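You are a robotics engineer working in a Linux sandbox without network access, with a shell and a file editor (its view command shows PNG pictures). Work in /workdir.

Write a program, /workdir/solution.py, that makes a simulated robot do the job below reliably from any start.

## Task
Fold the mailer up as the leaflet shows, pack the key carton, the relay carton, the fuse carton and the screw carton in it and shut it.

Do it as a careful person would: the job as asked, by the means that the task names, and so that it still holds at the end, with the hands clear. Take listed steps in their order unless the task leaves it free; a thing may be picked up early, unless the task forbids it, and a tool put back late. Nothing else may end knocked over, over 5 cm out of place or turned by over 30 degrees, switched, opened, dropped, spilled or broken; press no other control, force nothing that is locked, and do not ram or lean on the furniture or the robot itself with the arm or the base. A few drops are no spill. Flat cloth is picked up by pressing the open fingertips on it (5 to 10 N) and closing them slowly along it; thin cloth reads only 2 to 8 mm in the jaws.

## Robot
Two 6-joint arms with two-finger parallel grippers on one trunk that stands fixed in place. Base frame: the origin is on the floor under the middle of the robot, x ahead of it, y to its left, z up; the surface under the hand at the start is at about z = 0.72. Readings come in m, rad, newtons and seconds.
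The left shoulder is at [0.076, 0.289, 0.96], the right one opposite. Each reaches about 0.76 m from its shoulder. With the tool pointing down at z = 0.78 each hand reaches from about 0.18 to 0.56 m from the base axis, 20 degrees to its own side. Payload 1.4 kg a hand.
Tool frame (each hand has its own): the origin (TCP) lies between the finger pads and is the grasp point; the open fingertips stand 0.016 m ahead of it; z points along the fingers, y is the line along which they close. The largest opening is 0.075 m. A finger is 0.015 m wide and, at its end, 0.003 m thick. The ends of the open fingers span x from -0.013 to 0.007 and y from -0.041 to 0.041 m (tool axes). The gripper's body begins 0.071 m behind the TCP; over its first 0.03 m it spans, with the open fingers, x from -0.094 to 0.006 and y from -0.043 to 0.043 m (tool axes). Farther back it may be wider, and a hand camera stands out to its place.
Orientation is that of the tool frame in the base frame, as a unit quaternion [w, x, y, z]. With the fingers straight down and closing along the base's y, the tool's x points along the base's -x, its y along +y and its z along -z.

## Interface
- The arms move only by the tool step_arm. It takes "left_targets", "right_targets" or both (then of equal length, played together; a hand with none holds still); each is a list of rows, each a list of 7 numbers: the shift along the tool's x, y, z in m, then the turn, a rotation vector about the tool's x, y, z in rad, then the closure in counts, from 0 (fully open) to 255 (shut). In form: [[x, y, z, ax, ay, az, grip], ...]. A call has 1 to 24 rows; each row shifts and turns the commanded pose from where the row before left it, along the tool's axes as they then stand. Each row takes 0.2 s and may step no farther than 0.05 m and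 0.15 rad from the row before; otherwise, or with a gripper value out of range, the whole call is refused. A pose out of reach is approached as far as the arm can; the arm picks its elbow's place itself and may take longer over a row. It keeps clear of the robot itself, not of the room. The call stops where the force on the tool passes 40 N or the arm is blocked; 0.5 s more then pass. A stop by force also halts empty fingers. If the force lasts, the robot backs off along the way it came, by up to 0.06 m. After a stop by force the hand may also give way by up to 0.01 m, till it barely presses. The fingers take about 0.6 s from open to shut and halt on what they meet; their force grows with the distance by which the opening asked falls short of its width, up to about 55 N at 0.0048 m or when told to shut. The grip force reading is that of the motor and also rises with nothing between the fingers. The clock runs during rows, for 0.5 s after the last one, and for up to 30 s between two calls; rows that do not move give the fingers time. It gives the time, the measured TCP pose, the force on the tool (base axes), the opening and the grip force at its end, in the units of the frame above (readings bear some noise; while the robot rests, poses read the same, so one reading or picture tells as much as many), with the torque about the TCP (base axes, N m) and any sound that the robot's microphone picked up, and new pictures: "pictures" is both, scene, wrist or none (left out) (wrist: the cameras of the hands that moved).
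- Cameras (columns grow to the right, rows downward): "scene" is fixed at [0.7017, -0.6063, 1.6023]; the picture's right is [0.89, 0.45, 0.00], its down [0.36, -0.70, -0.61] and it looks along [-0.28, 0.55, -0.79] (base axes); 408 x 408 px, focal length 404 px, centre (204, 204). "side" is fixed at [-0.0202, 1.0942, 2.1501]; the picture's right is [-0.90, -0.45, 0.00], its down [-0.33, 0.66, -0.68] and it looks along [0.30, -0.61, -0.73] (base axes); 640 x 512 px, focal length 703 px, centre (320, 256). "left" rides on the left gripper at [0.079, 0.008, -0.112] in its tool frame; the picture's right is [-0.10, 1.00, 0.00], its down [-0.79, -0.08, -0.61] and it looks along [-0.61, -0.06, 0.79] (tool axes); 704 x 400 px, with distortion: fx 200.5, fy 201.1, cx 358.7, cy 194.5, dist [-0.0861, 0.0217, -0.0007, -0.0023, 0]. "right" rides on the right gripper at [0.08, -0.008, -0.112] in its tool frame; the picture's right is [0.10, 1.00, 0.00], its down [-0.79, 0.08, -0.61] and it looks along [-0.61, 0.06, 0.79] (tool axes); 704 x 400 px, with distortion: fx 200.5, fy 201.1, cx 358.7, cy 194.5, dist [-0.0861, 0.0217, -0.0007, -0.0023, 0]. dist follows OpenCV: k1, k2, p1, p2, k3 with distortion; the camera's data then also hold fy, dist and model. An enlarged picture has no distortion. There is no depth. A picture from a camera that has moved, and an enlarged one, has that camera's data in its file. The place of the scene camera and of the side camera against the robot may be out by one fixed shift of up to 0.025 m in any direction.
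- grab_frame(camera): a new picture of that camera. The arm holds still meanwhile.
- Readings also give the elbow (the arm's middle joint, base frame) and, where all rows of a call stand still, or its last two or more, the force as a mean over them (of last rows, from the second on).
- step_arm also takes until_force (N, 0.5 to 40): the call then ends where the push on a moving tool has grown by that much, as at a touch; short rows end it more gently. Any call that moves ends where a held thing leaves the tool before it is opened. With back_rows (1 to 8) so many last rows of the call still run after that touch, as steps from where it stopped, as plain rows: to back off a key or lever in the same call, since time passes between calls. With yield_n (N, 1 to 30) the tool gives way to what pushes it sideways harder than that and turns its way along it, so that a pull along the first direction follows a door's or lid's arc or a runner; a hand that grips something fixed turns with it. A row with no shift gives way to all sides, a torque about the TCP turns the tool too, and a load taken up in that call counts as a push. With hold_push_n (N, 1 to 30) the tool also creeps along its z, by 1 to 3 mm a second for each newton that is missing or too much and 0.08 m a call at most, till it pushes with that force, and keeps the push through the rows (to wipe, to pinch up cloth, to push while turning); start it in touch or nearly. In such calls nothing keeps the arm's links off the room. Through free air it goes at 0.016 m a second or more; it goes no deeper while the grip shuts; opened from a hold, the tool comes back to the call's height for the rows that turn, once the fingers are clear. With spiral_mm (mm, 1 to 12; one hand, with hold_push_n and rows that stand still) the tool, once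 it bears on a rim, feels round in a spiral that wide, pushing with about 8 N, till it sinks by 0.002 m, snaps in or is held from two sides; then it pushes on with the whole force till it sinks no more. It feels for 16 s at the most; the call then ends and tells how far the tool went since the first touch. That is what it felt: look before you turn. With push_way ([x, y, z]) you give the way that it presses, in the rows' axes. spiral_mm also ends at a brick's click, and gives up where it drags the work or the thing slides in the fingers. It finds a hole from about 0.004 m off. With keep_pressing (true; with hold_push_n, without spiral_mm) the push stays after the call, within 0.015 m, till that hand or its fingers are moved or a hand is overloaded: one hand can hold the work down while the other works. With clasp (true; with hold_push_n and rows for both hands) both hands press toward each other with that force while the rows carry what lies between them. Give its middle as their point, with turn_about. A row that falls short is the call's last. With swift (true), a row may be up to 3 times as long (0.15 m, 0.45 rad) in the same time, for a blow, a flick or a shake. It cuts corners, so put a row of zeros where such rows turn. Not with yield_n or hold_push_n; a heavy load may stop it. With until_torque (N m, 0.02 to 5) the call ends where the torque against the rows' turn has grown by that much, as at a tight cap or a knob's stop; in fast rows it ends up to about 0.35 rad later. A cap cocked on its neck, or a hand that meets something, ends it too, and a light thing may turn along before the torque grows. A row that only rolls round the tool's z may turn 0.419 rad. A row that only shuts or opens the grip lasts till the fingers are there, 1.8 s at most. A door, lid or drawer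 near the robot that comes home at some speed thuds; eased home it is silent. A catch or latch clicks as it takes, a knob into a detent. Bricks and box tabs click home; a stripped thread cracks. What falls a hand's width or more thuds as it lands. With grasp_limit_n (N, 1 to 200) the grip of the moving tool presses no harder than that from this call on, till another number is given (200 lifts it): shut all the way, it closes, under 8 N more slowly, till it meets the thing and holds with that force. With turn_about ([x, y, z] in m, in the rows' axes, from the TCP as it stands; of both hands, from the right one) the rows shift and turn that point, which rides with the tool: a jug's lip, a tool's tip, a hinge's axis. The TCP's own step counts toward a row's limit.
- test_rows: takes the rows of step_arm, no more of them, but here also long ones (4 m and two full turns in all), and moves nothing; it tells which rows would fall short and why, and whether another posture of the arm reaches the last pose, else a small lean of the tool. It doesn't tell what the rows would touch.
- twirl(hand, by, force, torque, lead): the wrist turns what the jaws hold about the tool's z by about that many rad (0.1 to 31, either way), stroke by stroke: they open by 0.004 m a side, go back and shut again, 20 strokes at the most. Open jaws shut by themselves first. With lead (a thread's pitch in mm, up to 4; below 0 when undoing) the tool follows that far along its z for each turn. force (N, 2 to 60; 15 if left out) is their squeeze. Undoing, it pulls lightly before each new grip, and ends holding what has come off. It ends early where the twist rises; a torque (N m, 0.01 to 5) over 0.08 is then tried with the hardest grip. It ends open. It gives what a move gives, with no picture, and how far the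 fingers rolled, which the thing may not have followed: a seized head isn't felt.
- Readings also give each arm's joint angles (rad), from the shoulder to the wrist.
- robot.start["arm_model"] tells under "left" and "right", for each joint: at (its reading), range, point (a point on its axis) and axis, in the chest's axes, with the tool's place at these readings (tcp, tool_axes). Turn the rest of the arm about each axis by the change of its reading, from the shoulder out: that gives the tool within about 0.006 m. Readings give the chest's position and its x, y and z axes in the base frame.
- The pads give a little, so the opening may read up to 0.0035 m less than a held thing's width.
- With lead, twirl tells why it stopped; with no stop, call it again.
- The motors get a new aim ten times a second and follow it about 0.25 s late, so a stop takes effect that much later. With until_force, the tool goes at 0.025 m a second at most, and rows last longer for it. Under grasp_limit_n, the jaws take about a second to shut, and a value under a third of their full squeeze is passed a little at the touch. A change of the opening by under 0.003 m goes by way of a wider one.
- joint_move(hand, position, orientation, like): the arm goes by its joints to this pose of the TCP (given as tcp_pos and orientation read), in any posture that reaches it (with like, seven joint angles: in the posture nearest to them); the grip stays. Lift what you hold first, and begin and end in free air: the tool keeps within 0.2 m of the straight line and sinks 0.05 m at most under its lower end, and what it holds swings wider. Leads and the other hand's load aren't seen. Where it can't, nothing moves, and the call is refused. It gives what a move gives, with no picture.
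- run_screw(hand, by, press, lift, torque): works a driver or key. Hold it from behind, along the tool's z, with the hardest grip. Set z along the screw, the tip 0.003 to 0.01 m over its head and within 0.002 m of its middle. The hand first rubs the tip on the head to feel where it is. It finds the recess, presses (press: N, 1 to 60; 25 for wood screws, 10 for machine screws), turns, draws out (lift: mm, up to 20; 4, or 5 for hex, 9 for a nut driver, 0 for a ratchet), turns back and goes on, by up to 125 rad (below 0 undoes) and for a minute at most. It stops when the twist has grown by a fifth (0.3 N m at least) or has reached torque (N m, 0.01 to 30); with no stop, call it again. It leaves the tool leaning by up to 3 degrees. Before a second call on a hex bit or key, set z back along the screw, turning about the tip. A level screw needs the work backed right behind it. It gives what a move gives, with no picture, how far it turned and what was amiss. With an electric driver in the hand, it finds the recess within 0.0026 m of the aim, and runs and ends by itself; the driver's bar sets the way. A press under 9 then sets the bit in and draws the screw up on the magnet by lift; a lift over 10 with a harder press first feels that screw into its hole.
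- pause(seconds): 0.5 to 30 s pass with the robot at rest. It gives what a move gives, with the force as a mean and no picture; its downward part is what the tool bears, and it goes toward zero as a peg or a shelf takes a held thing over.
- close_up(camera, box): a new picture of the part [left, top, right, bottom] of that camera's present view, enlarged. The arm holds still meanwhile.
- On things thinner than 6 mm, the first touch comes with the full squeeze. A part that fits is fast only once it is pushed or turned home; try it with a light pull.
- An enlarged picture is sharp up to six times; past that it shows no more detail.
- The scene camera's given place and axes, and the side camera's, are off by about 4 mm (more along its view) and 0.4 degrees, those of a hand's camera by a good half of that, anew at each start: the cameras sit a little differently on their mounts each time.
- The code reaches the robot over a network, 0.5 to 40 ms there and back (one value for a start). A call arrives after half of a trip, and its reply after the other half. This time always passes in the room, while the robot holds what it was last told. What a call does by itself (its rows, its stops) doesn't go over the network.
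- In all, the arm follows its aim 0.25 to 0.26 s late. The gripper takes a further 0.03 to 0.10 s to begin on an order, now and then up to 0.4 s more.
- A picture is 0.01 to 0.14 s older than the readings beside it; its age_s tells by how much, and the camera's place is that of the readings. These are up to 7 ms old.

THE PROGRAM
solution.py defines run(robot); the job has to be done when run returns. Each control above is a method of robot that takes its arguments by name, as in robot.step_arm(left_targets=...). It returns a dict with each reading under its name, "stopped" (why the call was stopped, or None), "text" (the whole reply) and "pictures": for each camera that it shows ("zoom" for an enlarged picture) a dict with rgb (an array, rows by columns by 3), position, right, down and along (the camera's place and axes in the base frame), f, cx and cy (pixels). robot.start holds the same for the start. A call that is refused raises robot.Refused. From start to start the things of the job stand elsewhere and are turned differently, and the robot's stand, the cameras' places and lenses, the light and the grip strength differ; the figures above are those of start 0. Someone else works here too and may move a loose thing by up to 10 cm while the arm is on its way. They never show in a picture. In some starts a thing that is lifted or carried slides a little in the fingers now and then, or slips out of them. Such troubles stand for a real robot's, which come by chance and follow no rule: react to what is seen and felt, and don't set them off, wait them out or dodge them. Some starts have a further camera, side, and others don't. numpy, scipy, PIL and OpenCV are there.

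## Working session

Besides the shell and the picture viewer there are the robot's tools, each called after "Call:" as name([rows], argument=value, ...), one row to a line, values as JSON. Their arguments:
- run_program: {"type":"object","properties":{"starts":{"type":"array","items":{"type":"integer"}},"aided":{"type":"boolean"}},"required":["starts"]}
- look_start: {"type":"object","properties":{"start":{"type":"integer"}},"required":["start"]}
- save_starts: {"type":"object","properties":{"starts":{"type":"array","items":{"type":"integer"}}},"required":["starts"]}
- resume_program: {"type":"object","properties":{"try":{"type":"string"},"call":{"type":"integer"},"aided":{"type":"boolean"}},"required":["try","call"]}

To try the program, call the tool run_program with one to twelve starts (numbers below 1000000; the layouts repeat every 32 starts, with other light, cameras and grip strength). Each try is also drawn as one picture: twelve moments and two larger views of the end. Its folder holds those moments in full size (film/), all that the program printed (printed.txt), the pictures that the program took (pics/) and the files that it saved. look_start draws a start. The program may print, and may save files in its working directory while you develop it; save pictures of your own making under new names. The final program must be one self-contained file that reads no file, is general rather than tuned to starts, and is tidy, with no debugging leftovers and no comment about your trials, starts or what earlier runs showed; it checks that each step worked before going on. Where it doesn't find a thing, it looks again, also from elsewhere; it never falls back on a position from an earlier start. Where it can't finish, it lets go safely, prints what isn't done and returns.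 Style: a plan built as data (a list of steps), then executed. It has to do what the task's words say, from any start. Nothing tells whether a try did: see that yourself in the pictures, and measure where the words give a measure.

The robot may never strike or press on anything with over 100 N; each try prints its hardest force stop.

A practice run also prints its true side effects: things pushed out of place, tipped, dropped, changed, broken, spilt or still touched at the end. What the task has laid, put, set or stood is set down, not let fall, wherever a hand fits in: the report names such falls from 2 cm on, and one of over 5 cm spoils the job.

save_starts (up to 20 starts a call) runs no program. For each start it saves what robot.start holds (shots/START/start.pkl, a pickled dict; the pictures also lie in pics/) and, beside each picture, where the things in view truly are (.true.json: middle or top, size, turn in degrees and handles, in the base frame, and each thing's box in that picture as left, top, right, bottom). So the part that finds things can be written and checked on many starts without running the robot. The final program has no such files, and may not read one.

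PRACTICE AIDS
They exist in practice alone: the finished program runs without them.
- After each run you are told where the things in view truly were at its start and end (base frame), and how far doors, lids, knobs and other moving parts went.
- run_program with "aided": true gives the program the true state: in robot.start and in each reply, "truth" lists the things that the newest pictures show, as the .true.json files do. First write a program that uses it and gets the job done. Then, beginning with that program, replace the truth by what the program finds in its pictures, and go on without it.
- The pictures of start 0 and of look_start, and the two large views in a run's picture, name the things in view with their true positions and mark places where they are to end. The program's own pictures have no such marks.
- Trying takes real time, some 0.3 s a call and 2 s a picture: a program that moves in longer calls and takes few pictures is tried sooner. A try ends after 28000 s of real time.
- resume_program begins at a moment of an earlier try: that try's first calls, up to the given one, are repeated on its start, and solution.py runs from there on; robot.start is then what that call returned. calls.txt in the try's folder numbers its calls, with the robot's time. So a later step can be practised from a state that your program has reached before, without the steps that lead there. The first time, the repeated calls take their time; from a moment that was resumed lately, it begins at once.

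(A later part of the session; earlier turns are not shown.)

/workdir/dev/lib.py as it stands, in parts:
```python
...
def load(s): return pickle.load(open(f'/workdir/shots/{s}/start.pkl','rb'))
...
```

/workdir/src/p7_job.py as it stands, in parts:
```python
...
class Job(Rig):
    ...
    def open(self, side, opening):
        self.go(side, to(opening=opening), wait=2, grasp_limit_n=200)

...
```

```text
truly, parts that move: mailer right outer wall turns from 90 (shut) to 0 (open) degrees: 0 at the start, -0.9 to 90.4 on the way, 89.6 at the end; mailer right front ear turns from 90 (shut) to 0 (open) degrees: -0 at the start, -74.9 to 172 on the way, 89.5 at the end; mailer right wall top turns from 90 (shut) to 0 (open) degrees: 0 at the start, -0.8 to 99.4 on the way, 92.6 at the end; mailer right inner wall turns from 90 (shut) to 0 (open) degrees: 0 at the start, -0.3 to 111.2 on the way, 86.8 at the end; mailer left front ear turns from 90 (shut) to 0 (open) degrees: -0 at the start, -74.9 to 172 on the way, 89.5 at the end; mailer right back ear turns from 90 (shut) to 0 (open) degrees: 0 at the start, -71.5 to 172 on the way, 89.6 at the end; mailer left outer wall turns from 90 (shut) to 0 (open) degrees: 0 at the start, -1 to 90.7 on the way, 89.6 at the end; mailer left wall top turns from 90 (shut) to 0 (open) degrees: 0 at the start, -0.8 to 98.9 on the way, 88.3 at the end
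Could not clear the way of the screw carton: the screw carton slipped out
The mailer is folded, packed and shut.

start 253: the program ran to its end; ended at 969 s after 544 calls; force stops 0; side effects: none; picture: runs/101_start253/film.png
truly, at the start (base frame, m): mailer middle [0.379, -0.306, 0.721], turned -109.0 degrees; key carton middle [0.363, 0.286, 0.728], turned 148.0 degrees; mailer inside top [0.383, -0.307, 0.723], turned -109.0 degrees; relay carton middle [0.222, 0.209, 0.73], turned 162.0 degrees; fuse carton middle [0.329, -0.036, 0.728], turned 135.0 degrees; screw carton middle [0.231, -0.27, 0.728], turned 50.0 degrees; mailer front wall middle [0.291, -0.275, 0.721], turned to 0.0 degrees (shut 90.0, open 0.0); mailer right front ear middle [0.25, -0.395, 0.721], turned to -0.0 degrees (shut 90.0, open 0.0); mailer right outer wall middle [0.334, -0.433, 0.721], turned to 0.0 degrees (shut 90.0, open 0.0); mailer left front ear middle [0.335, -0.155, 0.721], turned to -0.0 degrees (shut 90.0, open 0.0); mailer right wall top middle [0.323, -0.466, 0.721], turned to 0.0 degrees (shut 90.0, open 0.0); mailer back wall middle [0.467, -0.336, 0.721], turned to -0.0 degrees (shut 90.0, open 0.0); mailer left outer wall middle [0.424, -0.178, 0.721], turned to 0.0 degrees (shut 90.0, open 0.0); mailer right inner wall middle [0.311, -0.498, 0.721], turned to 0.0 degrees (shut 90.0, open 0.0); mailer right back ear middle [0.423, -0.456, 0.721], turned to 0.0 degrees (shut 90.0, open 0.0); mailer left inner wall middle [0.447, -0.113, 0.721], turned to 0.0 degrees (shut 90.0, open 0.0)
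truly, at the end (base frame, m): mailer middle [0.368, 0.005, 0.721], turned -88.0 degrees; key carton middle [0.406, 0.007, 0.731], turned 94.0 degrees; mailer inside top [0.372, 0.005, 0.723], turned -88.0 degrees; relay carton middle [0.355, 0.049, 0.733], turned 91.0 degrees; fuse carton middle [0.356, -0.002, 0.731], turned -178.0 degrees; mailer right wall top middle [0.371, -0.095, 0.784], turned to 92.5 degrees (shut 90.0, open 0.0); mailer left wall top middle [0.364, 0.106, 0.784], turned to 91.9 degrees (shut 90.0, open 0.0); mailer left front ear middle [0.33, 0.104, 0.752], turned to 89.5 degrees (shut 90.0, open 0.0); mailer right outer wall middle [0.371, -0.098, 0.753], turned to 89.6 degrees (shut 90.0, open 0.0); mailer left outer wall middle [0.364, 0.109, 0.753], turned to 89.6 degrees (shut 90.0, open 0.0); mailer right front ear middle [0.337, -0.096, 0.752], turned to 89.5 degrees (shut 90.0, open 0.0); mailer right inner wall middle [0.371, -0.091, 0.753], turned to 86.8 degrees (shut 90.0, open 0.0); mailer left inner wall middle [0.365, 0.102, 0.753], turned to 87.4 degrees (shut 90.0, open 0.0); mailer left lid wing middle [0.365, 0.092, 0.759], turned to 103.3 degrees (shut 90.0, open 0.0); mailer left back ear middle [0.398, 0.107, 0.751], turned to 89.6 degrees (shut 90.0, open 0.0); mailer lid middle [0.368, 0.005, 0.782], turned to 91.1 degrees (shut 90.0, open 0.0)
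truly, parts that move: mailer front wall turns from 90 (shut) to 0 (open) degrees: 0 at the start, -0.2 to 160.7 on the way, 89.1 at the end; mailer right front ear turns from 90 (shut) to 0 (open) degrees: -0 at the start, -76 to 172 on the way, 89.5 at the end; mailer right outer wall turns from 90 (shut) to 0 (open) degrees: 0 at the start, -0.6 to 90.4 on the way, 89.6 at the end; mailer left front ear turns from 90 (shut) to 0 (open) degrees: -0 at the start, -76 to 172 on the way, 89.5 at the end; mailer right wall top turns from 90 (shut) to 0 (open) degrees: 0 at the start, -0.8 to 99.1 on the way, 92.5 at the end; mailer back wall turns from 90 (shut) to 0 (open) degrees: -0 at the start, -0.1 to 160 on the way, 91.1 at the end; mailer left outer wall turns from 90 (shut) to 0 (open) degrees: 0 at the start, -1.9 to 90.4 on the way, 89.6 at the end; mailer right inner wall turns from 90 (shut) to 0 (open) degrees: 0 at the start, -0.3 to 111.5 on the way, 86.8 at the end
Could not clear the way of the fuse carton: stopped in row 8 (right hand): the held thing left the tool; the commanded pose is now the measured one
The mailer is folded, packed and shut.

start 231: the program ran to its end; ended at 946 s after 540 calls; force stops 0; side effects: none; picture: runs/101_start231/film.png
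truly, at the start (base frame, m): mailer middle [0.376, -0.102, 0.721], turned -134.0 degrees; key carton middle [0.401, 0.208, 0.728], turned -137.0 degrees; mailer inside top [0.378, -0.104, 0.723], turned -134.0 degrees; relay carton middle [0.229, 0.207, 0.73], turned -106.0 degrees; fuse carton middle [0.34, -0.528, 0.728], turned -3.0 degrees; screw carton middle [0.334, -0.367, 0.728], turned 134.0 degrees; mailer front wall middle [0.309, -0.037, 0.721], turned to 0.0 degrees (shut 90.0, open 0.0); mailer left front ear middle [0.4, 0.054, 0.721], turned to -0.0 degrees (shut 90.0, open 0.0); mailer right front ear middle [0.221, -0.128, 0.721], turned to -0.0 degrees (shut 90.0, open 0.0); mailer right back ear middle [0.352, -0.257, 0.721], turned to 0.0 degrees (shut 90.0, open 0.0); mailer right wall top middle [0.257, -0.223, 0.721], turned to 0.0 degrees (shut 90.0, open 0.0); mailer right outer wall middle [0.281, -0.198, 0.721], turned to 0.0 degrees (shut 90.0, open 0.0); mailer right inner wall middle [0.233, -0.247, 0.721], turned to 0.0 degrees (shut 90.0, open 0.0); mailer left outer wall middle [0.47, -0.005, 0.721], turned to 0.0 degrees (shut 90.0, open 0.0); mailer left wall top middle [0.495, 0.02, 0.721], turned to 0.0 degrees (shut 90.0, open 0.0); mailer right lid wing middle [0.427, -0.314, 0.721], turned to 0.0 degrees (shut 90.0, open 0.0)
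truly, at the end (base frame, m): mailer middle [0.374, -0.009, 0.721], turned -92.0 degrees; key carton middle [0.41, -0.009, 0.731], turned 88.0 degrees; mailer inside top [0.378, -0.009, 0.723], turned -92.0 degrees; relay carton middle [0.367, 0.037, 0.733], turned 87.0 degrees; fuse carton middle [0.364, -0.016, 0.731], turned 177.0 degrees; screw carton middle [0.36, -0.061, 0.731], turned 180.0 degrees; mailer right wall top middle [0.371, -0.109, 0.784], turned to 92.3 degrees (shut 90.0, open 0.0); mailer left wall top middle [0.378, 0.092, 0.785], turned to 89.7 degrees (shut 90.0, open 0.0); mailer right outer wall middle [0.371, -0.112, 0.753], turned to 89.6 degrees (shut 90.0, open 0.0); mailer left front ear middle [0.343, 0.093, 0.752], turned to 89.5 degrees (shut 90.0, open 0.0); mailer left outer wall middle [0.378, 0.095, 0.753], turned to 89.6 degrees (shut 90.0, open 0.0); mailer right front ear middle [0.336, -0.107, 0.752], turned to 89.5 degrees (shut 90.0, open 0.0); mailer right inner wall middle [0.371, -0.105, 0.753], turned to 87.1 degrees (shut 90.0, open 0.0); mailer left inner wall middle [0.378, 0.088, 0.754], turned to 89.6 degrees (shut 90.0, open 0.0); mailer right lid wing middle [0.371, -0.098, 0.759], turned to 95.4 degrees (shut 90.0, open 0.0); mailer left lid wing middle [0.377, 0.078, 0.759], turned to 103.3 degrees (shut 90.0, open 0.0)
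truly, parts that move: mailer front wall turns from 90 (shut) to 0 (open) degrees: 0 at the start, 0 to 160.9 on the way, 89.1 at the end; mailer left front ear turns from 90 (shut) to 0 (open) degrees: -0 at the start, -76.9 to 172 on the way, 89.5 at the end; mailer right front ear turns from 90 (shut) to 0 (open) degrees: -0 at the start, -76.9 to 172 on the way, 89.5 at the end; mailer right back ear turns from 90 (shut) to 0 (open) degrees: 0 at the start, -74.2 to 172 on the way, 89.6 at the end; mailer right wall top turns from 90 (shut) to 0 (open) degrees: 0 at the start, -0.8 to 98.9 on the way, 92.3 at the end; mailer right outer wall turns from 90 (shut) to 0 (open) degrees: 0 at the start, -1.1 to 90.4 on the way, 89.6 at the end; mailer right inner wall turns from 90 (shut) to 0 (open) degrees: 0 at the start, 0 to 110.2 on the way, 87.1 at the end; mailer left outer wall turns from 90 (shut) to 0 (open) degrees: 0 at the start, -2.7 to 90.4 on the way, 89.6 at the end
Could not pack the relay carton: stopped in row 10 (left hand): the arm was blocked (forearm on something outside); the commanded pose is now the measured one
Could not pack the relay carton: stopped in row 10 (left hand): the arm was blocked (forearm on something outside); the commanded pose is now the measured one
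Could not pack the relay carton: stopped in row 10 (left hand): the arm was blocked (forearm on something outside); the commanded pose is now the measured one
The mailer is folded, packed and shut.

start 236: the program ran to its end; ended at 983 s after 527 calls; force stops 0; side effects: none; picture: runs/101_start236/film.png
truly, at the start (base frame, m): mailer middle [0.471, -0.148, 0.721], turned -122.0 degrees; key carton middle [0.496, 0.143, 0.728], turned -125.0 degrees; mailer inside top [0.474, -0.15, 0.723], turned -122.0 degrees; relay carton middle [0.604, 0.156, 0.73], turned -108.0 degrees; fuse carton middle [0.513, -0.479, 0.728], turned 66.0 degrees; screw carton middle [0.486, -0.406, 0.728], turned -165.0 degrees; mailer right front ear middle [0.325, -0.207, 0.721], turned to -0.0 degrees (shut 90.0, open 0.0); display circuit board middle [0.413, 0.519, 0.738], turned -91.0 degrees; mailer right wall top middle [0.38, -0.291, 0.721], turned to 0.0 degrees (shut 90.0, open 0.0); mailer right outer wall middle [0.398, -0.262, 0.721], turned to 0.0 degrees (shut 90.0, open 0.0); mailer right inner wall middle [0.361, -0.32, 0.721], turned to 0.0 degrees (shut 90.0, open 0.0); display circuit board middle [0.491, 0.519, 0.738], turned -89.0 degrees; hold-down bar middle [0.53, 0.408, 0.735], turned -90.0 degrees; hold-down bar middle [0.53, 0.363, 0.735], turned -90.0 degrees; mailer front wall middle [0.392, -0.098, 0.721], turned to 0.0 degrees (shut 90.0, open 0.0); mailer right back ear middle [0.48, -0.305, 0.721], turned to 0.0 degrees (shut 90.0, open 0.0)
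truly, at the end (base frame, m): mailer middle [0.408, -0.009, 0.721], turned -92.0 degrees; key carton middle [0.451, -0.011, 0.731], turned 92.0 degrees; mailer inside top [0.412, -0.009, 0.723], turned -92.0 degrees; relay carton middle [0.397, 0.038, 0.733], turned 105.0 degrees; fuse carton middle [0.398, -0.016, 0.731], turned 178.0 degrees; mailer left wall top middle [0.411, 0.091, 0.784], turned to 92.1 degrees (shut 90.0, open 0.0); mailer right wall top middle [0.406, -0.109, 0.784], turned to 92.2 degrees (shut 90.0, open 0.0); mailer left front ear middle [0.377, 0.092, 0.752], turned to 89.5 degrees (shut 90.0, open 0.0); mailer left outer wall middle [0.411, 0.094, 0.753], turned to 89.6 degrees (shut 90.0, open 0.0); mailer right outer wall middle [0.406, -0.112, 0.753], turned to 89.6 degrees (shut 90.0, open 0.0); mailer right front ear middle [0.371, -0.108, 0.752], turned to 89.5 degrees (shut 90.0, open 0.0); mailer left inner wall middle [0.411, 0.087, 0.753], turned to 87.3 degrees (shut 90.0, open 0.0); mailer right inner wall middle [0.406, -0.105, 0.753], turned to 87.1 degrees (shut 90.0, open 0.0); mailer right lid wing middle [0.406, -0.099, 0.759], turned to 95.3 degrees (shut 90.0, open 0.0); mailer left lid wing middle [0.411, 0.078, 0.759], turned to 103.3 degrees (shut 90.0, open 0.0); mailer left back ear middle [0.445, 0.09, 0.751], turned to 89.6 degrees (shut 90.0, open 0.0)
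truly, parts that move: mailer right front ear turns from 90 (shut) to 0 (open) degrees: -0 at the start, -76 to 172 on the way, 89.5 at the end; mailer right wall top turns from 90 (shut) to 0 (open) degrees: 0 at the start, -0.7 to 99.6 on the way, 92.2 at the end; mailer right outer wall turns from 90 (shut) to 0 (open) degrees: 0 at the start, -0.8 to 90.4 on the way, 89.6 at the end; mailer right inner wall turns from 90 (shut) to 0 (open) degrees: 0 at the start, -0.3 to 109.5 on the way, 87.1 at the end; mailer front wall turns from 90 (shut) to 0 (open) degrees: 0 at the start, -0.1 to 160.8 on the way, 89.1 at the end; mailer right back ear turns from 90 (shut) to 0 (open) degrees: 0 at the start, -73.3 to 172 on the way, 89.6 at the end; mailer left front ear turns from 90 (shut) to 0 (open) degrees: -0 at the start, -76 to 172 on the way, 89.5 at the end; mailer left outer wall turns from 90 (shut) to 0 (open) degrees: 0 at the start, -0.6 to 90.5 on the way, 89.6 at the end
Could not lift the back wall: stopped in row 6 (right hand): the arm was blocked (hand on something outside); the commanded pose is now the measured one
The mailer is folded, packed and shut.
```

```bash
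cd /workdir; awk '{printf "%s:%s:%s ", $1,$2,substr($4,1,2)}' runs/101_start240/calls.txt | tr ' ' '\n' | sed -n '325,400p' | tr '\n' ' '; echo; ls runs/101_start240/pics | grep png | tail -75 | tr '\n' ' '; echo;  ls runs/101_start231/pics | grep png | sed -n '95,150p' | tr '\n' ' '; grep -n -v "step_arm\|grab_frame" runs/101_start231/calls.txt | tr '\n' ';'
```

```text
325:610.4:gr 326:612.1:st 327:612.1:gr 328:612.1:gr 329:615.4:st 330:616.5:st 331:616.5:gr 332:619.3:st 333:619.3:gr 334:619.3:gr 335:622.3:st 336:622.3:gr 337:622.4:gr 338:625.0:st 339:625.0:gr 340:625.0:gr 341:627.8:st 342:627.8:gr 343:627.8:gr 344:629.5:pa 345:630.4:st 346:631.6:st 347:633.7:st 348:634.6:st 349:637.8:st 350:637.8:gr 351:637.8:gr 352:639.4:st 353:639.4:gr 354:639.5:gr 355:642.9:st 356:644.0:st 357:644.0:gr 358:646.8:st 359:646.8:gr 360:646.8:gr 361:649.8:st 362:649.8:gr 363:649.8:gr 364:652.4:st 365:652.4:gr 366:652.4:gr 367:655.2:st 368:655.2:gr 369:655.2:gr 370:657.0:pa 371:657.9:st 372:659.0:st 373:661.1:st 374:662.0:st 375:665.2:st 376:665.2:gr 377:665.2:gr 378:666.9:st 379:666.9:gr 380:666.9:gr 381:670.2:st 382:671.4:st 383:671.4:gr 384:674.1:st 385:674.1:gr 386:674.1:gr 387:677.1:st 388:677.1:gr 389:677.1:gr 390:679.8:st 391:679.8:gr 392:679.8:gr 393:682.6:st 394:682.6:gr 395:682.6:gr 396:684.3:pa 397:685.2:st 398:686.3:st 399:688.5:st 400:689.4:st 
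312_left.png 313_right.png 315_left.png 316_right.png 319_left.png 325_right.png 327_left.png 331_left.png 343_left.png 344_right.png 346_left.png 347_right.png 350_right.png 352_left.png 353_right.png 355_left.png 356_right.png 358_left.png 359_right.png 361_left.png 362_right.png 370_left.png 371_right.png 373_left.png 374_right.png 377_right.png 379_left.png 380_right.png 382_left.png 383_right.png 385_left.png 386_right.png 388_left.png 389_right.png 396_left.png 397_right.png 399_left.png 400_right.png 404_right.png 406_left.png 407_right.png 409_left.png 410_right.png 412_left.png 413_right.png 415_left.png 416_right.png 423_left.png 424_right.png 426_left.png 427_right.png 430_right.png 432_left.png 433_right.png 436_left.png 437_right.png 439_left.png 440_right.png 442_left.png 443_right.png 450_left.png 451_right.png 453_left.png 454_right.png 457_right.png 459_left.png 460_right.png 462_left.png 463_right.png 465_left.png 466_right.png 468_left.png 469_right.png 477_left.png 478_right.png 
453_right.png 455_left.png 456_right.png 459_right.png 466_left.png 468_right.png 472_right.png 475_left.png 476_right.png 487_left.png 488_right.png 490_left.png 491_right.png 494_right.png 496_right.png 501_left.png 503_right.png 507_right.png 510_left.png 511_right.png 534_left.png 535_right.png 570_left.png 593_left.png 594_right.png 227:227 466.7 s joint_move;228:228 467.4 s joint_move;318:318 609.2 s pause;322:322 614.2 s joint_move;323:323 614.9 s joint_move;338:338 632.3 s pause;342:342 637.3 s joint_move;343:343 638.0 s joint_move;356:356 653.7 s pause;360:360 658.7 s joint_move;361:361 659.4 s joint_move;
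```

```bash
cd /workdir; cat > /tmp/mont.py <<'E'
import cv2,numpy as np,sys,glob
d=sys.argv[1]; T=[]
for n in sys.argv[2:]:
    f=glob.glob(f'/workdir/runs/{d}/pics/{int(n):03d}_*.png')[0]; im=cv2.imread(f); im=cv2.convertScaleAbs(im,alpha=120/im.mean()); im=cv2.resize(im,None,fx=.7,fy=.7,interpolation=cv2.INTER_AREA); cv2.putText(im,f.split('/')[-1][:-4],(5,270),0,.6,(0,0,255),2); T.append(im)
while len(T)%3: T.append(T[0]*0)
cv2.imwrite('/tmp/m.png',np.vstack([np.hstack(T[i:i+3]) for i in range(0,len(T),3)]))
E
python3 /tmp/mont.py 101_start240 315 319 325 327 331 343 344 346 350; sed -n 283,326p runs/101_start240/calls.txt | awk '{printf "%s:%s:%s ", $1,$2,substr($4,1,2)}'
```

```text
283:556.4:gr 284:559.7:st 285:561.0:st 286:563.4:st 287:563.4:gr 288:565.7:st 289:569.6:st 290:570.9:st 291:572.0:st 292:573.0:st 293:575.3:st 294:576.2:st 295:577.5:st 296:581.4:st 297:583.0:st 298:583.0:gr 299:583.0:gr 300:584.9:st 301:584.9:gr 302:584.9:gr 303:588.3:st 304:589.4:st 305:589.4:gr 306:592.1:st 307:592.1:gr 308:592.2:gr 309:595.1:st 310:595.1:gr 311:595.2:gr 312:597.8:st 313:597.8:gr 314:597.8:gr 315:600.5:st 316:600.5:gr 317:600.6:gr 318:602.2:pa 319:603.1:st 320:604.2:st 321:606.3:st 322:607.2:st 323:610.4:st 324:610.4:gr 325:610.4:gr 326:612.1:st 
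```

View /tmp/m.png

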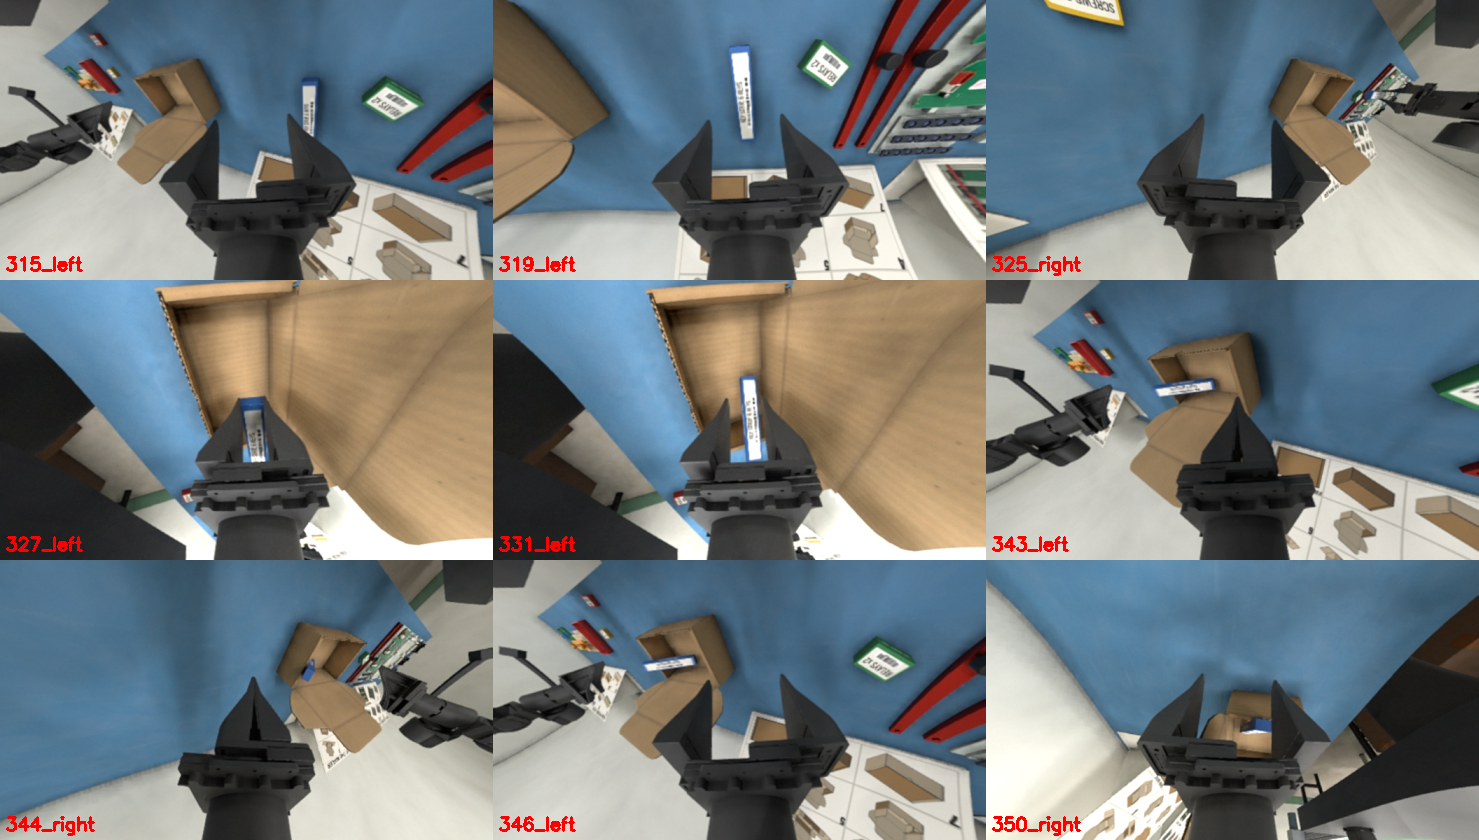

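```bash
cd /workdir; python3 - <<'E'
import cv2,numpy as np,glob,json
T=[]
for d in sorted(glob.glob('runs/10[01]_*'))+sorted(glob.glob('runs/097_*')):
    best=None
    for f in sorted(glob.glob(d+'/pics/*_left.json')+glob.glob(d+'/pics/*_right.json')):
        n=int(f.split('/')[-1][:3])
        if n<250: continue
        j=json.load(open(f)); p=j['position']
        if abs(p[1])<.14 and p[2]>.9 and abs(j['along'][1])>.45 and p[2]<.96 and .3<p[0]<.45: best=f; break
    if best:
        im=cv2.imread(best[:-4]+'png')[90:280,270:450]; im=cv2.convertScaleAbs(im,alpha=120/im.mean()); cv2.putText(im,d[-3:]+' '+best.split('/')[-1][:5],(2,185),0,.5,(0,0,255),2); T.append(im)
while len(T)%8: T.append(T[0]*0)
cv2.imwrite('/tmp/m.png',np.vstack([np.hstack(T[i:i+8]) for i in range(0,len(T),8)]))
E
sed -n 1,58p src/p5b_bench.py
```

```text
# ---------------------------------------------------------------- seeing the cartons and the bench

CARTONS = {  # length, width between the fingers, height
    'key': (138, 24, 16), 'relay': (50, 36, 21), 'fuse': (30, 42, 16), 'screw': (34, 46, 16)}
BENCH_TINT = (.21, .34, .45)
LABEL_SHARE = .87
LIKELY, SURE = .55, .64


def rectangle(T, length, width):
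    return apply(T, np.array([(1, 1, 0), (-1, 1, 0), (-1, -1, 0), (1, -1, 0)]) * (length / 2, width / 2, 0))


def balanced(view, points):
    """The view's colours at these points, scaled so that the bench comes out as BENCH_TINT."""
    return (view.colours(points) / bench_colour(view.image) * BENCH_TINT).astype(np.float32)


def likeness(rgb, name):
    """From 0 to 1: how much the colours look like those of a carton, of its label or of the bench."""
    r, g, b = np.moveaxis(rgb / (rgb.sum(-1, keepdims=True) + .05), -1, 0)
    excess = {'key': (b - g - 1.3 * abs(g - r)) / .03, 'relay': (g - np.maximum(r, b)) / .06,
              'fuse': (r - g - 1.3 * np.maximum(g - b, 0)) / .05, 'screw': (g - b - 1.7 * abs(r - g)) / .03,
              'label': np.minimum((rgb.min(-1) - .17) / .08, (rgb.min(-1) / (rgb.max(-1) + .01) - .68) / .12),
              'bench': 1 + (.05 - np.hypot(r - BENCH_TINT[0], b - BENCH_TINT[2] + .02)) / .06}[name]
    return np.clip(excess - .15, 0, 1).astype(np.float32)


def correlate(image, weights):
    return cv2.matchTemplate(image, weights.astype(np.float32), cv2.TM_CCORR)


def match_carton(view, name, centre, span, cell, yaws, base=BENCH):
    """The best match of a carton's white label and coloured rim within `span` of `centre`: its score and pose."""
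    length, width, height = CARTONS[name]
    half, span = int((np.hypot(length, width) / 2 + 20) / cell), int(span / cell)
    grid = np.moveaxis(np.mgrid[-span - half:span + half + 1, -span - half:span + half + 1], 0, -1) * cell + centre[:2]
    rgb = balanced(view, np.dstack([grid, np.full(grid.shape[:2], base + height)]))
    white, colour = cv2.morphologyEx(likeness(rgb, 'label'), cv2.MORPH_CLOSE, np.ones((int(7 / cell) | 1,) * 2)), likeness(rgb, name)
    offsets, best = np.moveaxis(np.mgrid[-half:half + 1, -half:half + 1], 0, -1) * cell, []
    for yaw in yaws:
        out = (np.abs(offsets @ turn((0, 0, 1), yaw)[:2, :2]) - np.array([length, width]) / 2 * LABEL_SHARE).max(-1)
        label, rim, around = (mask / mask.sum() for mask in (np.clip(.5 - out / cell, 0, 1), (out > 0) & (out < 8), (out > 8) & (out < 20)))
        score = correlate(white, label - rim) * np.clip(.2 + correlate(colour, rim) / (.08 if name == 'key' else .2), 0, 1)
        score -= correlate(white + .5 * colour, around) if base == BENCH else 0
        i, j = np.unravel_index(score.argmax(), score.shape)
        best.append((score[i, j], *(centre[:2] + (np.array([i, j]) - span) * cell), yaw))
    score, x, y, yaw = max(best)
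    return score, flat_frame(x, y, yaw, base)


def sight_carton(view, name, centre, span, base=BENCH):
    T = match_carton(view, name, centre, span, 3, range(0, 180, 6 if name == 'key' else 15), base)[1]
    return match_carton(view, name, T[:3, 3], 6, .6, yaw_of(T) + np.arange(-12, 12.1, 1.5), base)
```

View /tmp/m.png

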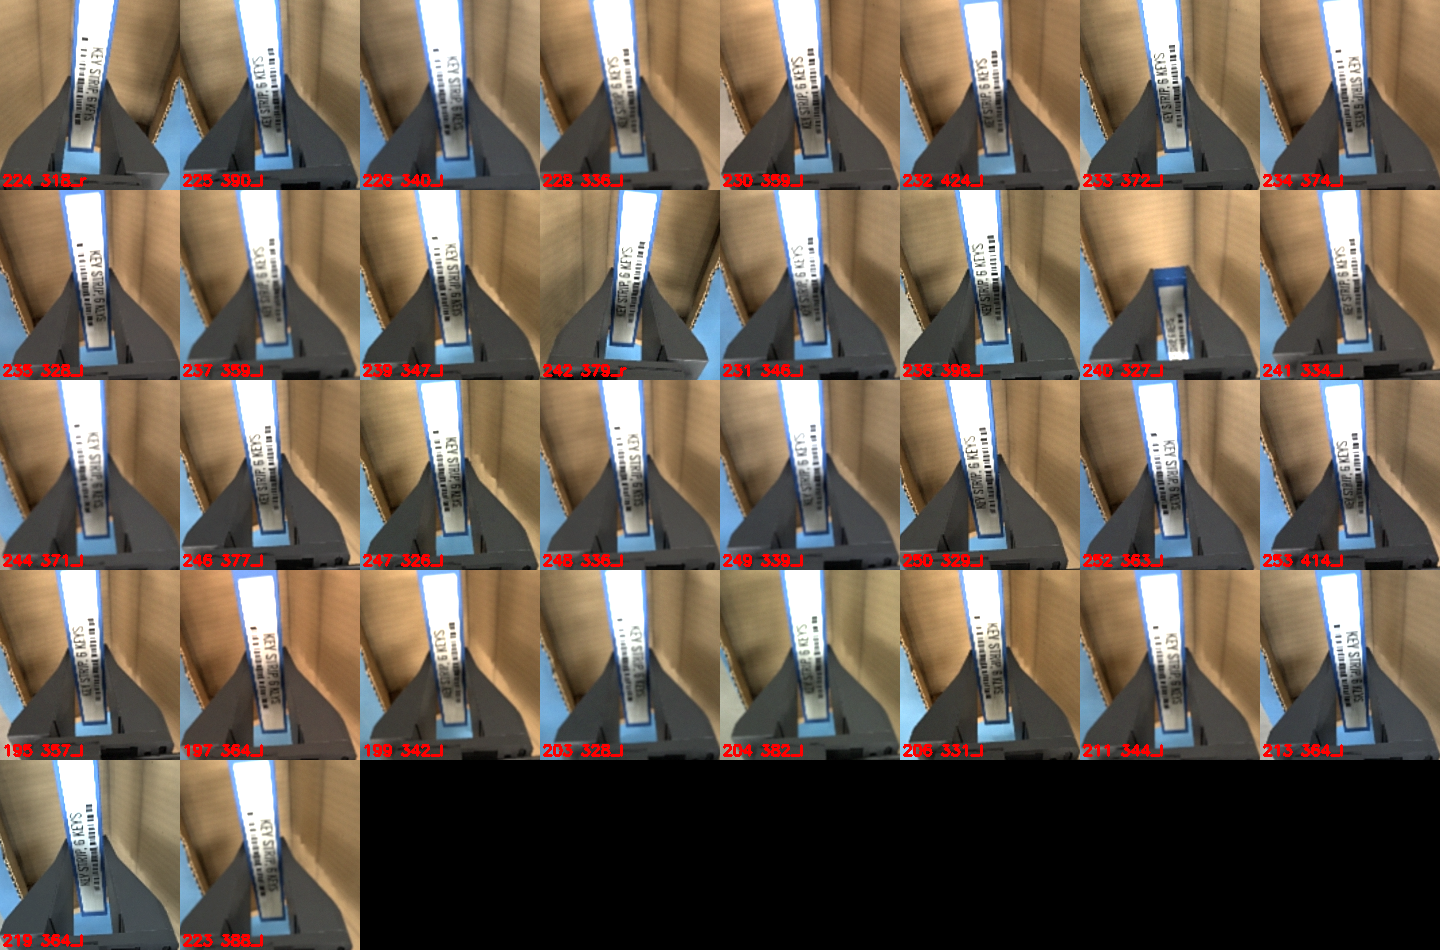

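```bash
cd /workdir; cmp solution.py dev/final_100.py && echo same; wc -l src/*.py solution.py; ls runs | tail -15
```

```text
same
    94 src/p1_geom.py
   129 src/p2_arm.py
    76 src/p3_mailer.py
   188 src/p4_see.py
   161 src/p5a_track.py
    87 src/p5b_bench.py
   124 src/p6_rig.py
   133 src/p7_job.py
   191 src/p8a_prepare.py
   224 src/p8b_cartons.py
   340 src/p8c_fold.py
   141 src/p8d_shut.py
    63 src/p9_plan.py
  1957 solution.py
  3908 total
100_start237
100_start239
100_start242
101_start231
101_start236
101_start240
101_start241
101_start244
101_start246
101_start247
101_start248
101_start249
101_start250
101_start252
101_start253
```

```bash
cd /workdir; cat src/p8b_cartons.py
```

```text
# ---------------------------------------------------------------- steps: the cartons

GRASP_HEIGHT = 4
BERTHS = {'key': (0, 34, 20), 'relay': (-43, -14, 10), 'fuse': (7, -14, 10), 'screw': (50, -14, 10)}
ASIDE = to((450, 310, 170), leaning(0, 0, 135), tip=TIP)
WIDE = REST | dict(p=(285, -20, 125), opening=OPEN)
UPRIGHT = [frame((0, 0, GRASP_HEIGHT), leaning(0, 0, fin)) @ frame(-TIP) for fin in (0, 180)]
LEANING = [frame((0, 0, GRASP_HEIGHT + tilt / 10), leaning(tilt, fin + back, fin)) @ frame(-TIP)
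           for tilt in (12, 24, 34) for fin in (0, 180, 90, 270) for back in (0, 180)]


def raised(T, z):
    """The tool's pose T drawn back along the fingers till it is z higher."""
    return T @ frame((0, 0, z / T[2, 2]))


def tool_to(T, **more):
    return to(apply(T, TIP), T[:3, :3], tip=TIP, **more)


def grasp_width(name, grasp):
    return np.abs(grasp[:2, 1]) @ CARTONS[name][:2]


def side_of(T):
    return LEFT if T[1, 3] > 0 else RIGHT


def can_grasp(job, side, name, T, grasp, elbow=2.3):
    elbow += .1 * job.failures('aside')
    return grasp_width(name, grasp) < 55 and all(reachable(job.arm(side), raised(T @ grasp, z), elbow=elbow) for z in (0, 80))


def grasps_for(job, side, name, T, grasps):
    """The grasps by which this hand can take a carton at T, the handiest first."""
    return sorted((G for G in grasps if can_grasp(job, side, name, T, G)), key=lambda G: 10 * G[2, 2] - job.arm(side).reach(T @ G))


def see_carton(job, side, name, T, span=130):
    score, seen = sight_carton(job.look(hand_of(side))[0], name, T[:3, 3], span, T[2, 3])
    return aligned(seen, T) if score + .2 * (distance(aligned(seen, T), T) < 40) > LIKELY else None


def aligned(T, like):
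    return T if abs(wrap(yaw_of(T) - yaw_of(like))) < 90 else T @ flat_frame(0, 0, 180, 0)


def pick(job, side, name, grasp):
    """Hover, look again, and take the carton if it still lies there. Tells whether it did."""
    hand, arm, T, width = hand_of(side), job.arm(side), job.cartons[name], grasp_width(name, grasp)
    job.move(np.eye(4), {hand: tool_to(raised(T @ grasp, 80), opening=OPEN)}, wait=0)
    for _ in range(3):
        T = job.cartons[name]
        job.move(np.eye(4), {hand: tool_to(raised(T @ grasp, 60))}, wait=2)
        seen = see_carton(job, side, name, T)
        job.cartons[name] = locate(job, name) if seen is None else seen
        if seen is None or distance(seen, T) > 45 or not can_grasp(job, side, name, seen, grasp, 2.4):
            return False
        if distance(seen, T) < 18:
            break
    goal = job.cartons[name] @ grasp
    job.move(np.eye(4), {hand: [tool_to(raised(goal, 30), speed=15, opening=min(width + 30, OPEN)), tool_to(goal, speed=7)]}, wait=2)
    if arm.pose()[2, 3] < goal[2, 3] + 6:
        job.move(np.eye(4), {hand: to(opening=0)}, wait=2, grasp_limit_n=20)
        if abs(arm.gap - width + 1.5) < 4:
            return True
    raise Trouble(f'the {name} carton was missed')


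def lift(job, side, height):
    job.move(np.eye(4), {hand_of(side): tool_to(raised(job.arm(side).aim, height), speed=15)}, wait=0, carrying=True)


def holds(job, side, name, grasp):
    return job.arm(side).gap > grasp_width(name, grasp) - 6


def bring(job, side, name, grasp, over):
    job.move(np.eye(4), {hand_of(side): tool_to(over)}, speed=25, wait=2, carrying=True)
    if not holds(job, side, name, grasp):
        raise Trouble(f'the {name} carton slipped out')


def set_down(job, side, name, grasp, goal, height):
    """Carry the held carton to `goal` at this height, see how it sits in the fingers, set it down and let go."""
    hand, arm = hand_of(side), job.arm(side)
    bring(job, side, name, grasp, raised(goal @ grasp, height))
    expected = arm.pose() @ inv(grasp)
    seen = see_carton(job, side, name, expected, 30)
    if seen is not None:
        shift = inv(expected) @ seen
        goal = goal @ frame((-shift[0, 3] * abs(grasp[1, 1]), -shift[1, 3] * abs(grasp[0, 1]), 0))
    job.cartons[name] = goal
    job.move(np.eye(4), {hand: [tool_to(raised(goal @ grasp, 15), speed=12), tool_to(goal @ grasp, speed=4)]}, wait=2, carrying=True)
    job.move(np.eye(4), {hand: to(opening=grasp_width(name, grasp) + 11)}, wait=2, grasp_limit_n=200)
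    job.move(np.eye(4), {hand: tool_to(raised(arm.aim, max(height, 70)), speed=15)}, wait=2)


def inside(job, T, margin=0):
    return (np.abs(apply(inv(job.place), T[:3, 3])[:2]) < np.array([96, 62]) + margin).all()


def find_fallen(job, side, name, under):
    """Look for a carton that has slipped out. If it fell by the mailer and is nowhere on the bench, it lies in the mailer."""
    seen = see_carton(job, side, name, under, 200)
    if seen is not None and not inside(job, seen):
        return seen
    if not inside(job, under, 45):
        return under
    with suppress(Trouble):
        return locate(job, name, least=SURE)
    return job.place


@contextmanager
def minding(job, side, name, grasp, way=()):
    """If carrying goes wrong, take the carton back along `way` to where it lay, or see where it has got to."""
    origin, arm = job.cartons[name], job.arm(side)
    try:
        yield
    except (Trouble, job.robot.Refused):
        job.halt()
        held, under = holds(job, side, name, grasp), arm.pose() @ inv(grasp)
        lift(job, side, max(BENCH + 90 - under[2, 3], 0))
        job.anchor()
        if held:
            for pose in way:
                bring(job, side, name, grasp, pose)
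            set_down(job, side, name, grasp, origin, 85)
        else:
            job.open(side, OPEN)
            job.cartons[name] = find_fallen(job, side, name, flat_frame(*under[:2, 3], yaw_of(under)))
        raise


def overlaps(job, name, T, area):
    return (job.bench.stamp([rectangle(T, *CARTONS[name][:2])]) & area).any()


def parking_places(job, name, area, taker, grasps):
    """Free places outside the area, nearest first, from which the hand `taker` can take the carton by one of these grasps."""
    bench = job.bench
    others = bench.stamp([rectangle(T, *CARTONS[n][:2]) for n, T in job.cartons.items() if n != name], 30)
    blocked = cv2.dilate(bench.taken.astype(np.uint8), np.ones((11, 13))) | others | area | (bench.points[..., 0] < bench.edge + 20)
    spots = bench.points[::4, ::4][blocked[::4, ::4] == 0]
    spots = spots[(spots[:, 0] > 215) & (np.linalg.norm(spots - SHOULDER * (1, -taker), axis=1) < (480 if grasps is UPRIGHT else 560))]
    for p in spots[np.argsort(np.linalg.norm(spots - job.cartons[name][:2, 3], axis=1))]:
        for T in (flat_frame(*p, yaw) for yaw in (0, 90, 45, 135)):
            if not overlaps(job, name, T, blocked) and all(
                    any(can_grasp(job, taker, name, flat_frame(p[0] + dx, p[1], yaw_of(T) + dyaw), G) for G in grasps)
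                    for dx, dyaw in ((-15, -10), (-15, 10), (15, 0))):
                yield from (T, T @ flat_frame(0, 0, 180, 0))


def parkings(job, name, area):
    """Ways to move a carton out of the area: to where it is easy to take, else hard to take, else to the other hand."""
    T = job.cartons[name]
    for outside, other, grasps in ((area, 1, UPRIGHT), (area, 1, LEANING), (job.bench.stamp(footprint(job.place), 30), -1, UPRIGHT + LEANING)):
        for side in (side_of(T), -side_of(T)):
            handy = grasps_for(job, side, name, T, UPRIGHT + LEANING)[:3]
            for goal in parking_places(job, name, outside, side * other, grasps) if handy else ():
                yield from ((side, G, goal) for G in handy if can_grasp(job, side, name, goal, G))


def park(job, name, area):
    for _ in range(4):
        side, grasp, goal = next(parkings(job, name, area), (None,) * 3)
        if grasp is None:
            raise Trouble(f'the {name} carton cannot be moved aside')
        job.go(-side, ASIDE, place=ROOM)
        if pick(job, side, name, grasp):
            with minding(job, side, name, grasp):
                lift(job, side, 32)
                set_down(job, side, name, grasp, goal, 32)
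            seen = see_carton(job, side, name, goal)
            job.cartons[name] = locate(job, name) if seen is None else seen
            return
    raise Trouble(f'the {name} carton keeps moving')


def clear(job, name):
    """Move a carton aside if it lies where the blank or the hands will go."""
    area = working_area(job)
    for _ in range(4):
        if not overlaps(job, name, job.cartons[name], cv2.erode(area.astype(np.uint8), np.ones((5, 5)))):
            return
        park(job, name, area)
    raise Trouble(f'the {name} carton is still in the way')


def packing_spot(T):
    """Where the box is to stand while a carton is taken from T: aside, if the carton has fallen close to it."""
    y = T[1, 3] - PACKING[1]
    return PACKING[0], PACKING[1] - np.sign(y) * np.clip(215 - abs(y), 0, 70)


def pack(job, name):
    """Take a carton from the bench and lay it in its berth, coming in from the side, ahead of the lid's wings."""
    x, y, tilt = BERTHS[name]
    for _ in range(5):
        if inside(job, job.cartons[name]):
            job.rest()
            return job.see(WALLS)
        carry(job, packing_spot(job.cartons[name]))
        job.go(RIGHT, WIDE, WIDE, job.near(), wait=2)
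        job.see(WALLS)
        side = side_of(job.cartons[name])
        grasp = next(iter(grasps_for(job, side, name, job.cartons[name], UPRIGHT)), None)
        if grasp is None:
            park(job, name, job.bench.stamp([round_box(job.place)], 30))
        elif pick(job, side, name, grasp):
            berth = frame((x, y, CARD + tilt / 5), stance(0, tilt, 180 * (x + 10 * side > 0)) @ grasp[:3, :3].T)
            beside = raised(job.place @ frame((285 * side - x, -10 - y, 0)) @ berth @ grasp, 85)
            with minding(job, side, name, grasp, [beside]):
                lift(job, side, 85)
                bring(job, side, name, grasp, beside)
                job.see(side=-side)
                set_down(job, side, name, grasp, job.place @ berth, 85)
            seen = see_carton(job, side, name, job.place @ frame((x, y, CARD)))
            job.cartons[name] = job.place @ berth if seen is None else seen
            job.go(side, to((210, -30, 110)))
    raise Trouble(f'the {name} carton is not in the mailer')
```

```bash
cd /workdir; ls runs/101_start240 | head -20; sed -n 305,345p runs/101_start240/calls.txt | cut -c1-260; cat runs/101_start240/printed.txt
```

```text
calls.txt
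film
film.png
pics
printed.txt
solution.py
305 589.4 s grab_frame
306 592.1 s step_arm
307 592.1 s grab_frame
308 592.2 s grab_frame
309 595.1 s step_arm
310 595.1 s grab_frame
311 595.2 s grab_frame
312 597.8 s step_arm
313 597.8 s grab_frame
314 597.8 s grab_frame
315 600.5 s step_arm
316 600.5 s grab_frame
317 600.6 s grab_frame
318 602.2 s pause
319 603.1 s step_arm
320 604.2 s step_arm
321 606.3 s step_arm
322 607.2 s step_arm
323 610.4 s step_arm
324 610.4 s grab_frame
325 610.4 s grab_frame
326 612.1 s step_arm
327 612.1 s grab_frame
328 612.1 s grab_frame
329 615.4 s step_arm
330 616.5 s step_arm
331 616.5 s grab_frame
332 619.3 s step_arm
333 619.3 s grab_frame
334 619.3 s grab_frame
335 622.3 s step_arm
336 622.3 s grab_frame
337 622.4 s grab_frame
338 625.0 s step_arm
339 625.0 s grab_frame
340 625.0 s grab_frame
341 627.8 s step_arm
342 627.8 s grab_frame
343 627.8 s grab_frame
344 629.5 s pause
345 630.4 s step_arm
Could not pack the key carton: the key carton is not seen
Could not pack the key carton: the key carton is not seen
Could not pack the key carton: the key carton is not seen
Could not pack the key carton: the key carton is not seen
Could not pack the key carton: the key carton is not seen
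Not done: pack the key carton; pack the relay carton; pack the fuse carton; pack the screw carton; fold the right wing; fold the left wing and the tuck flap; swing the lid down; press the lid shut
```

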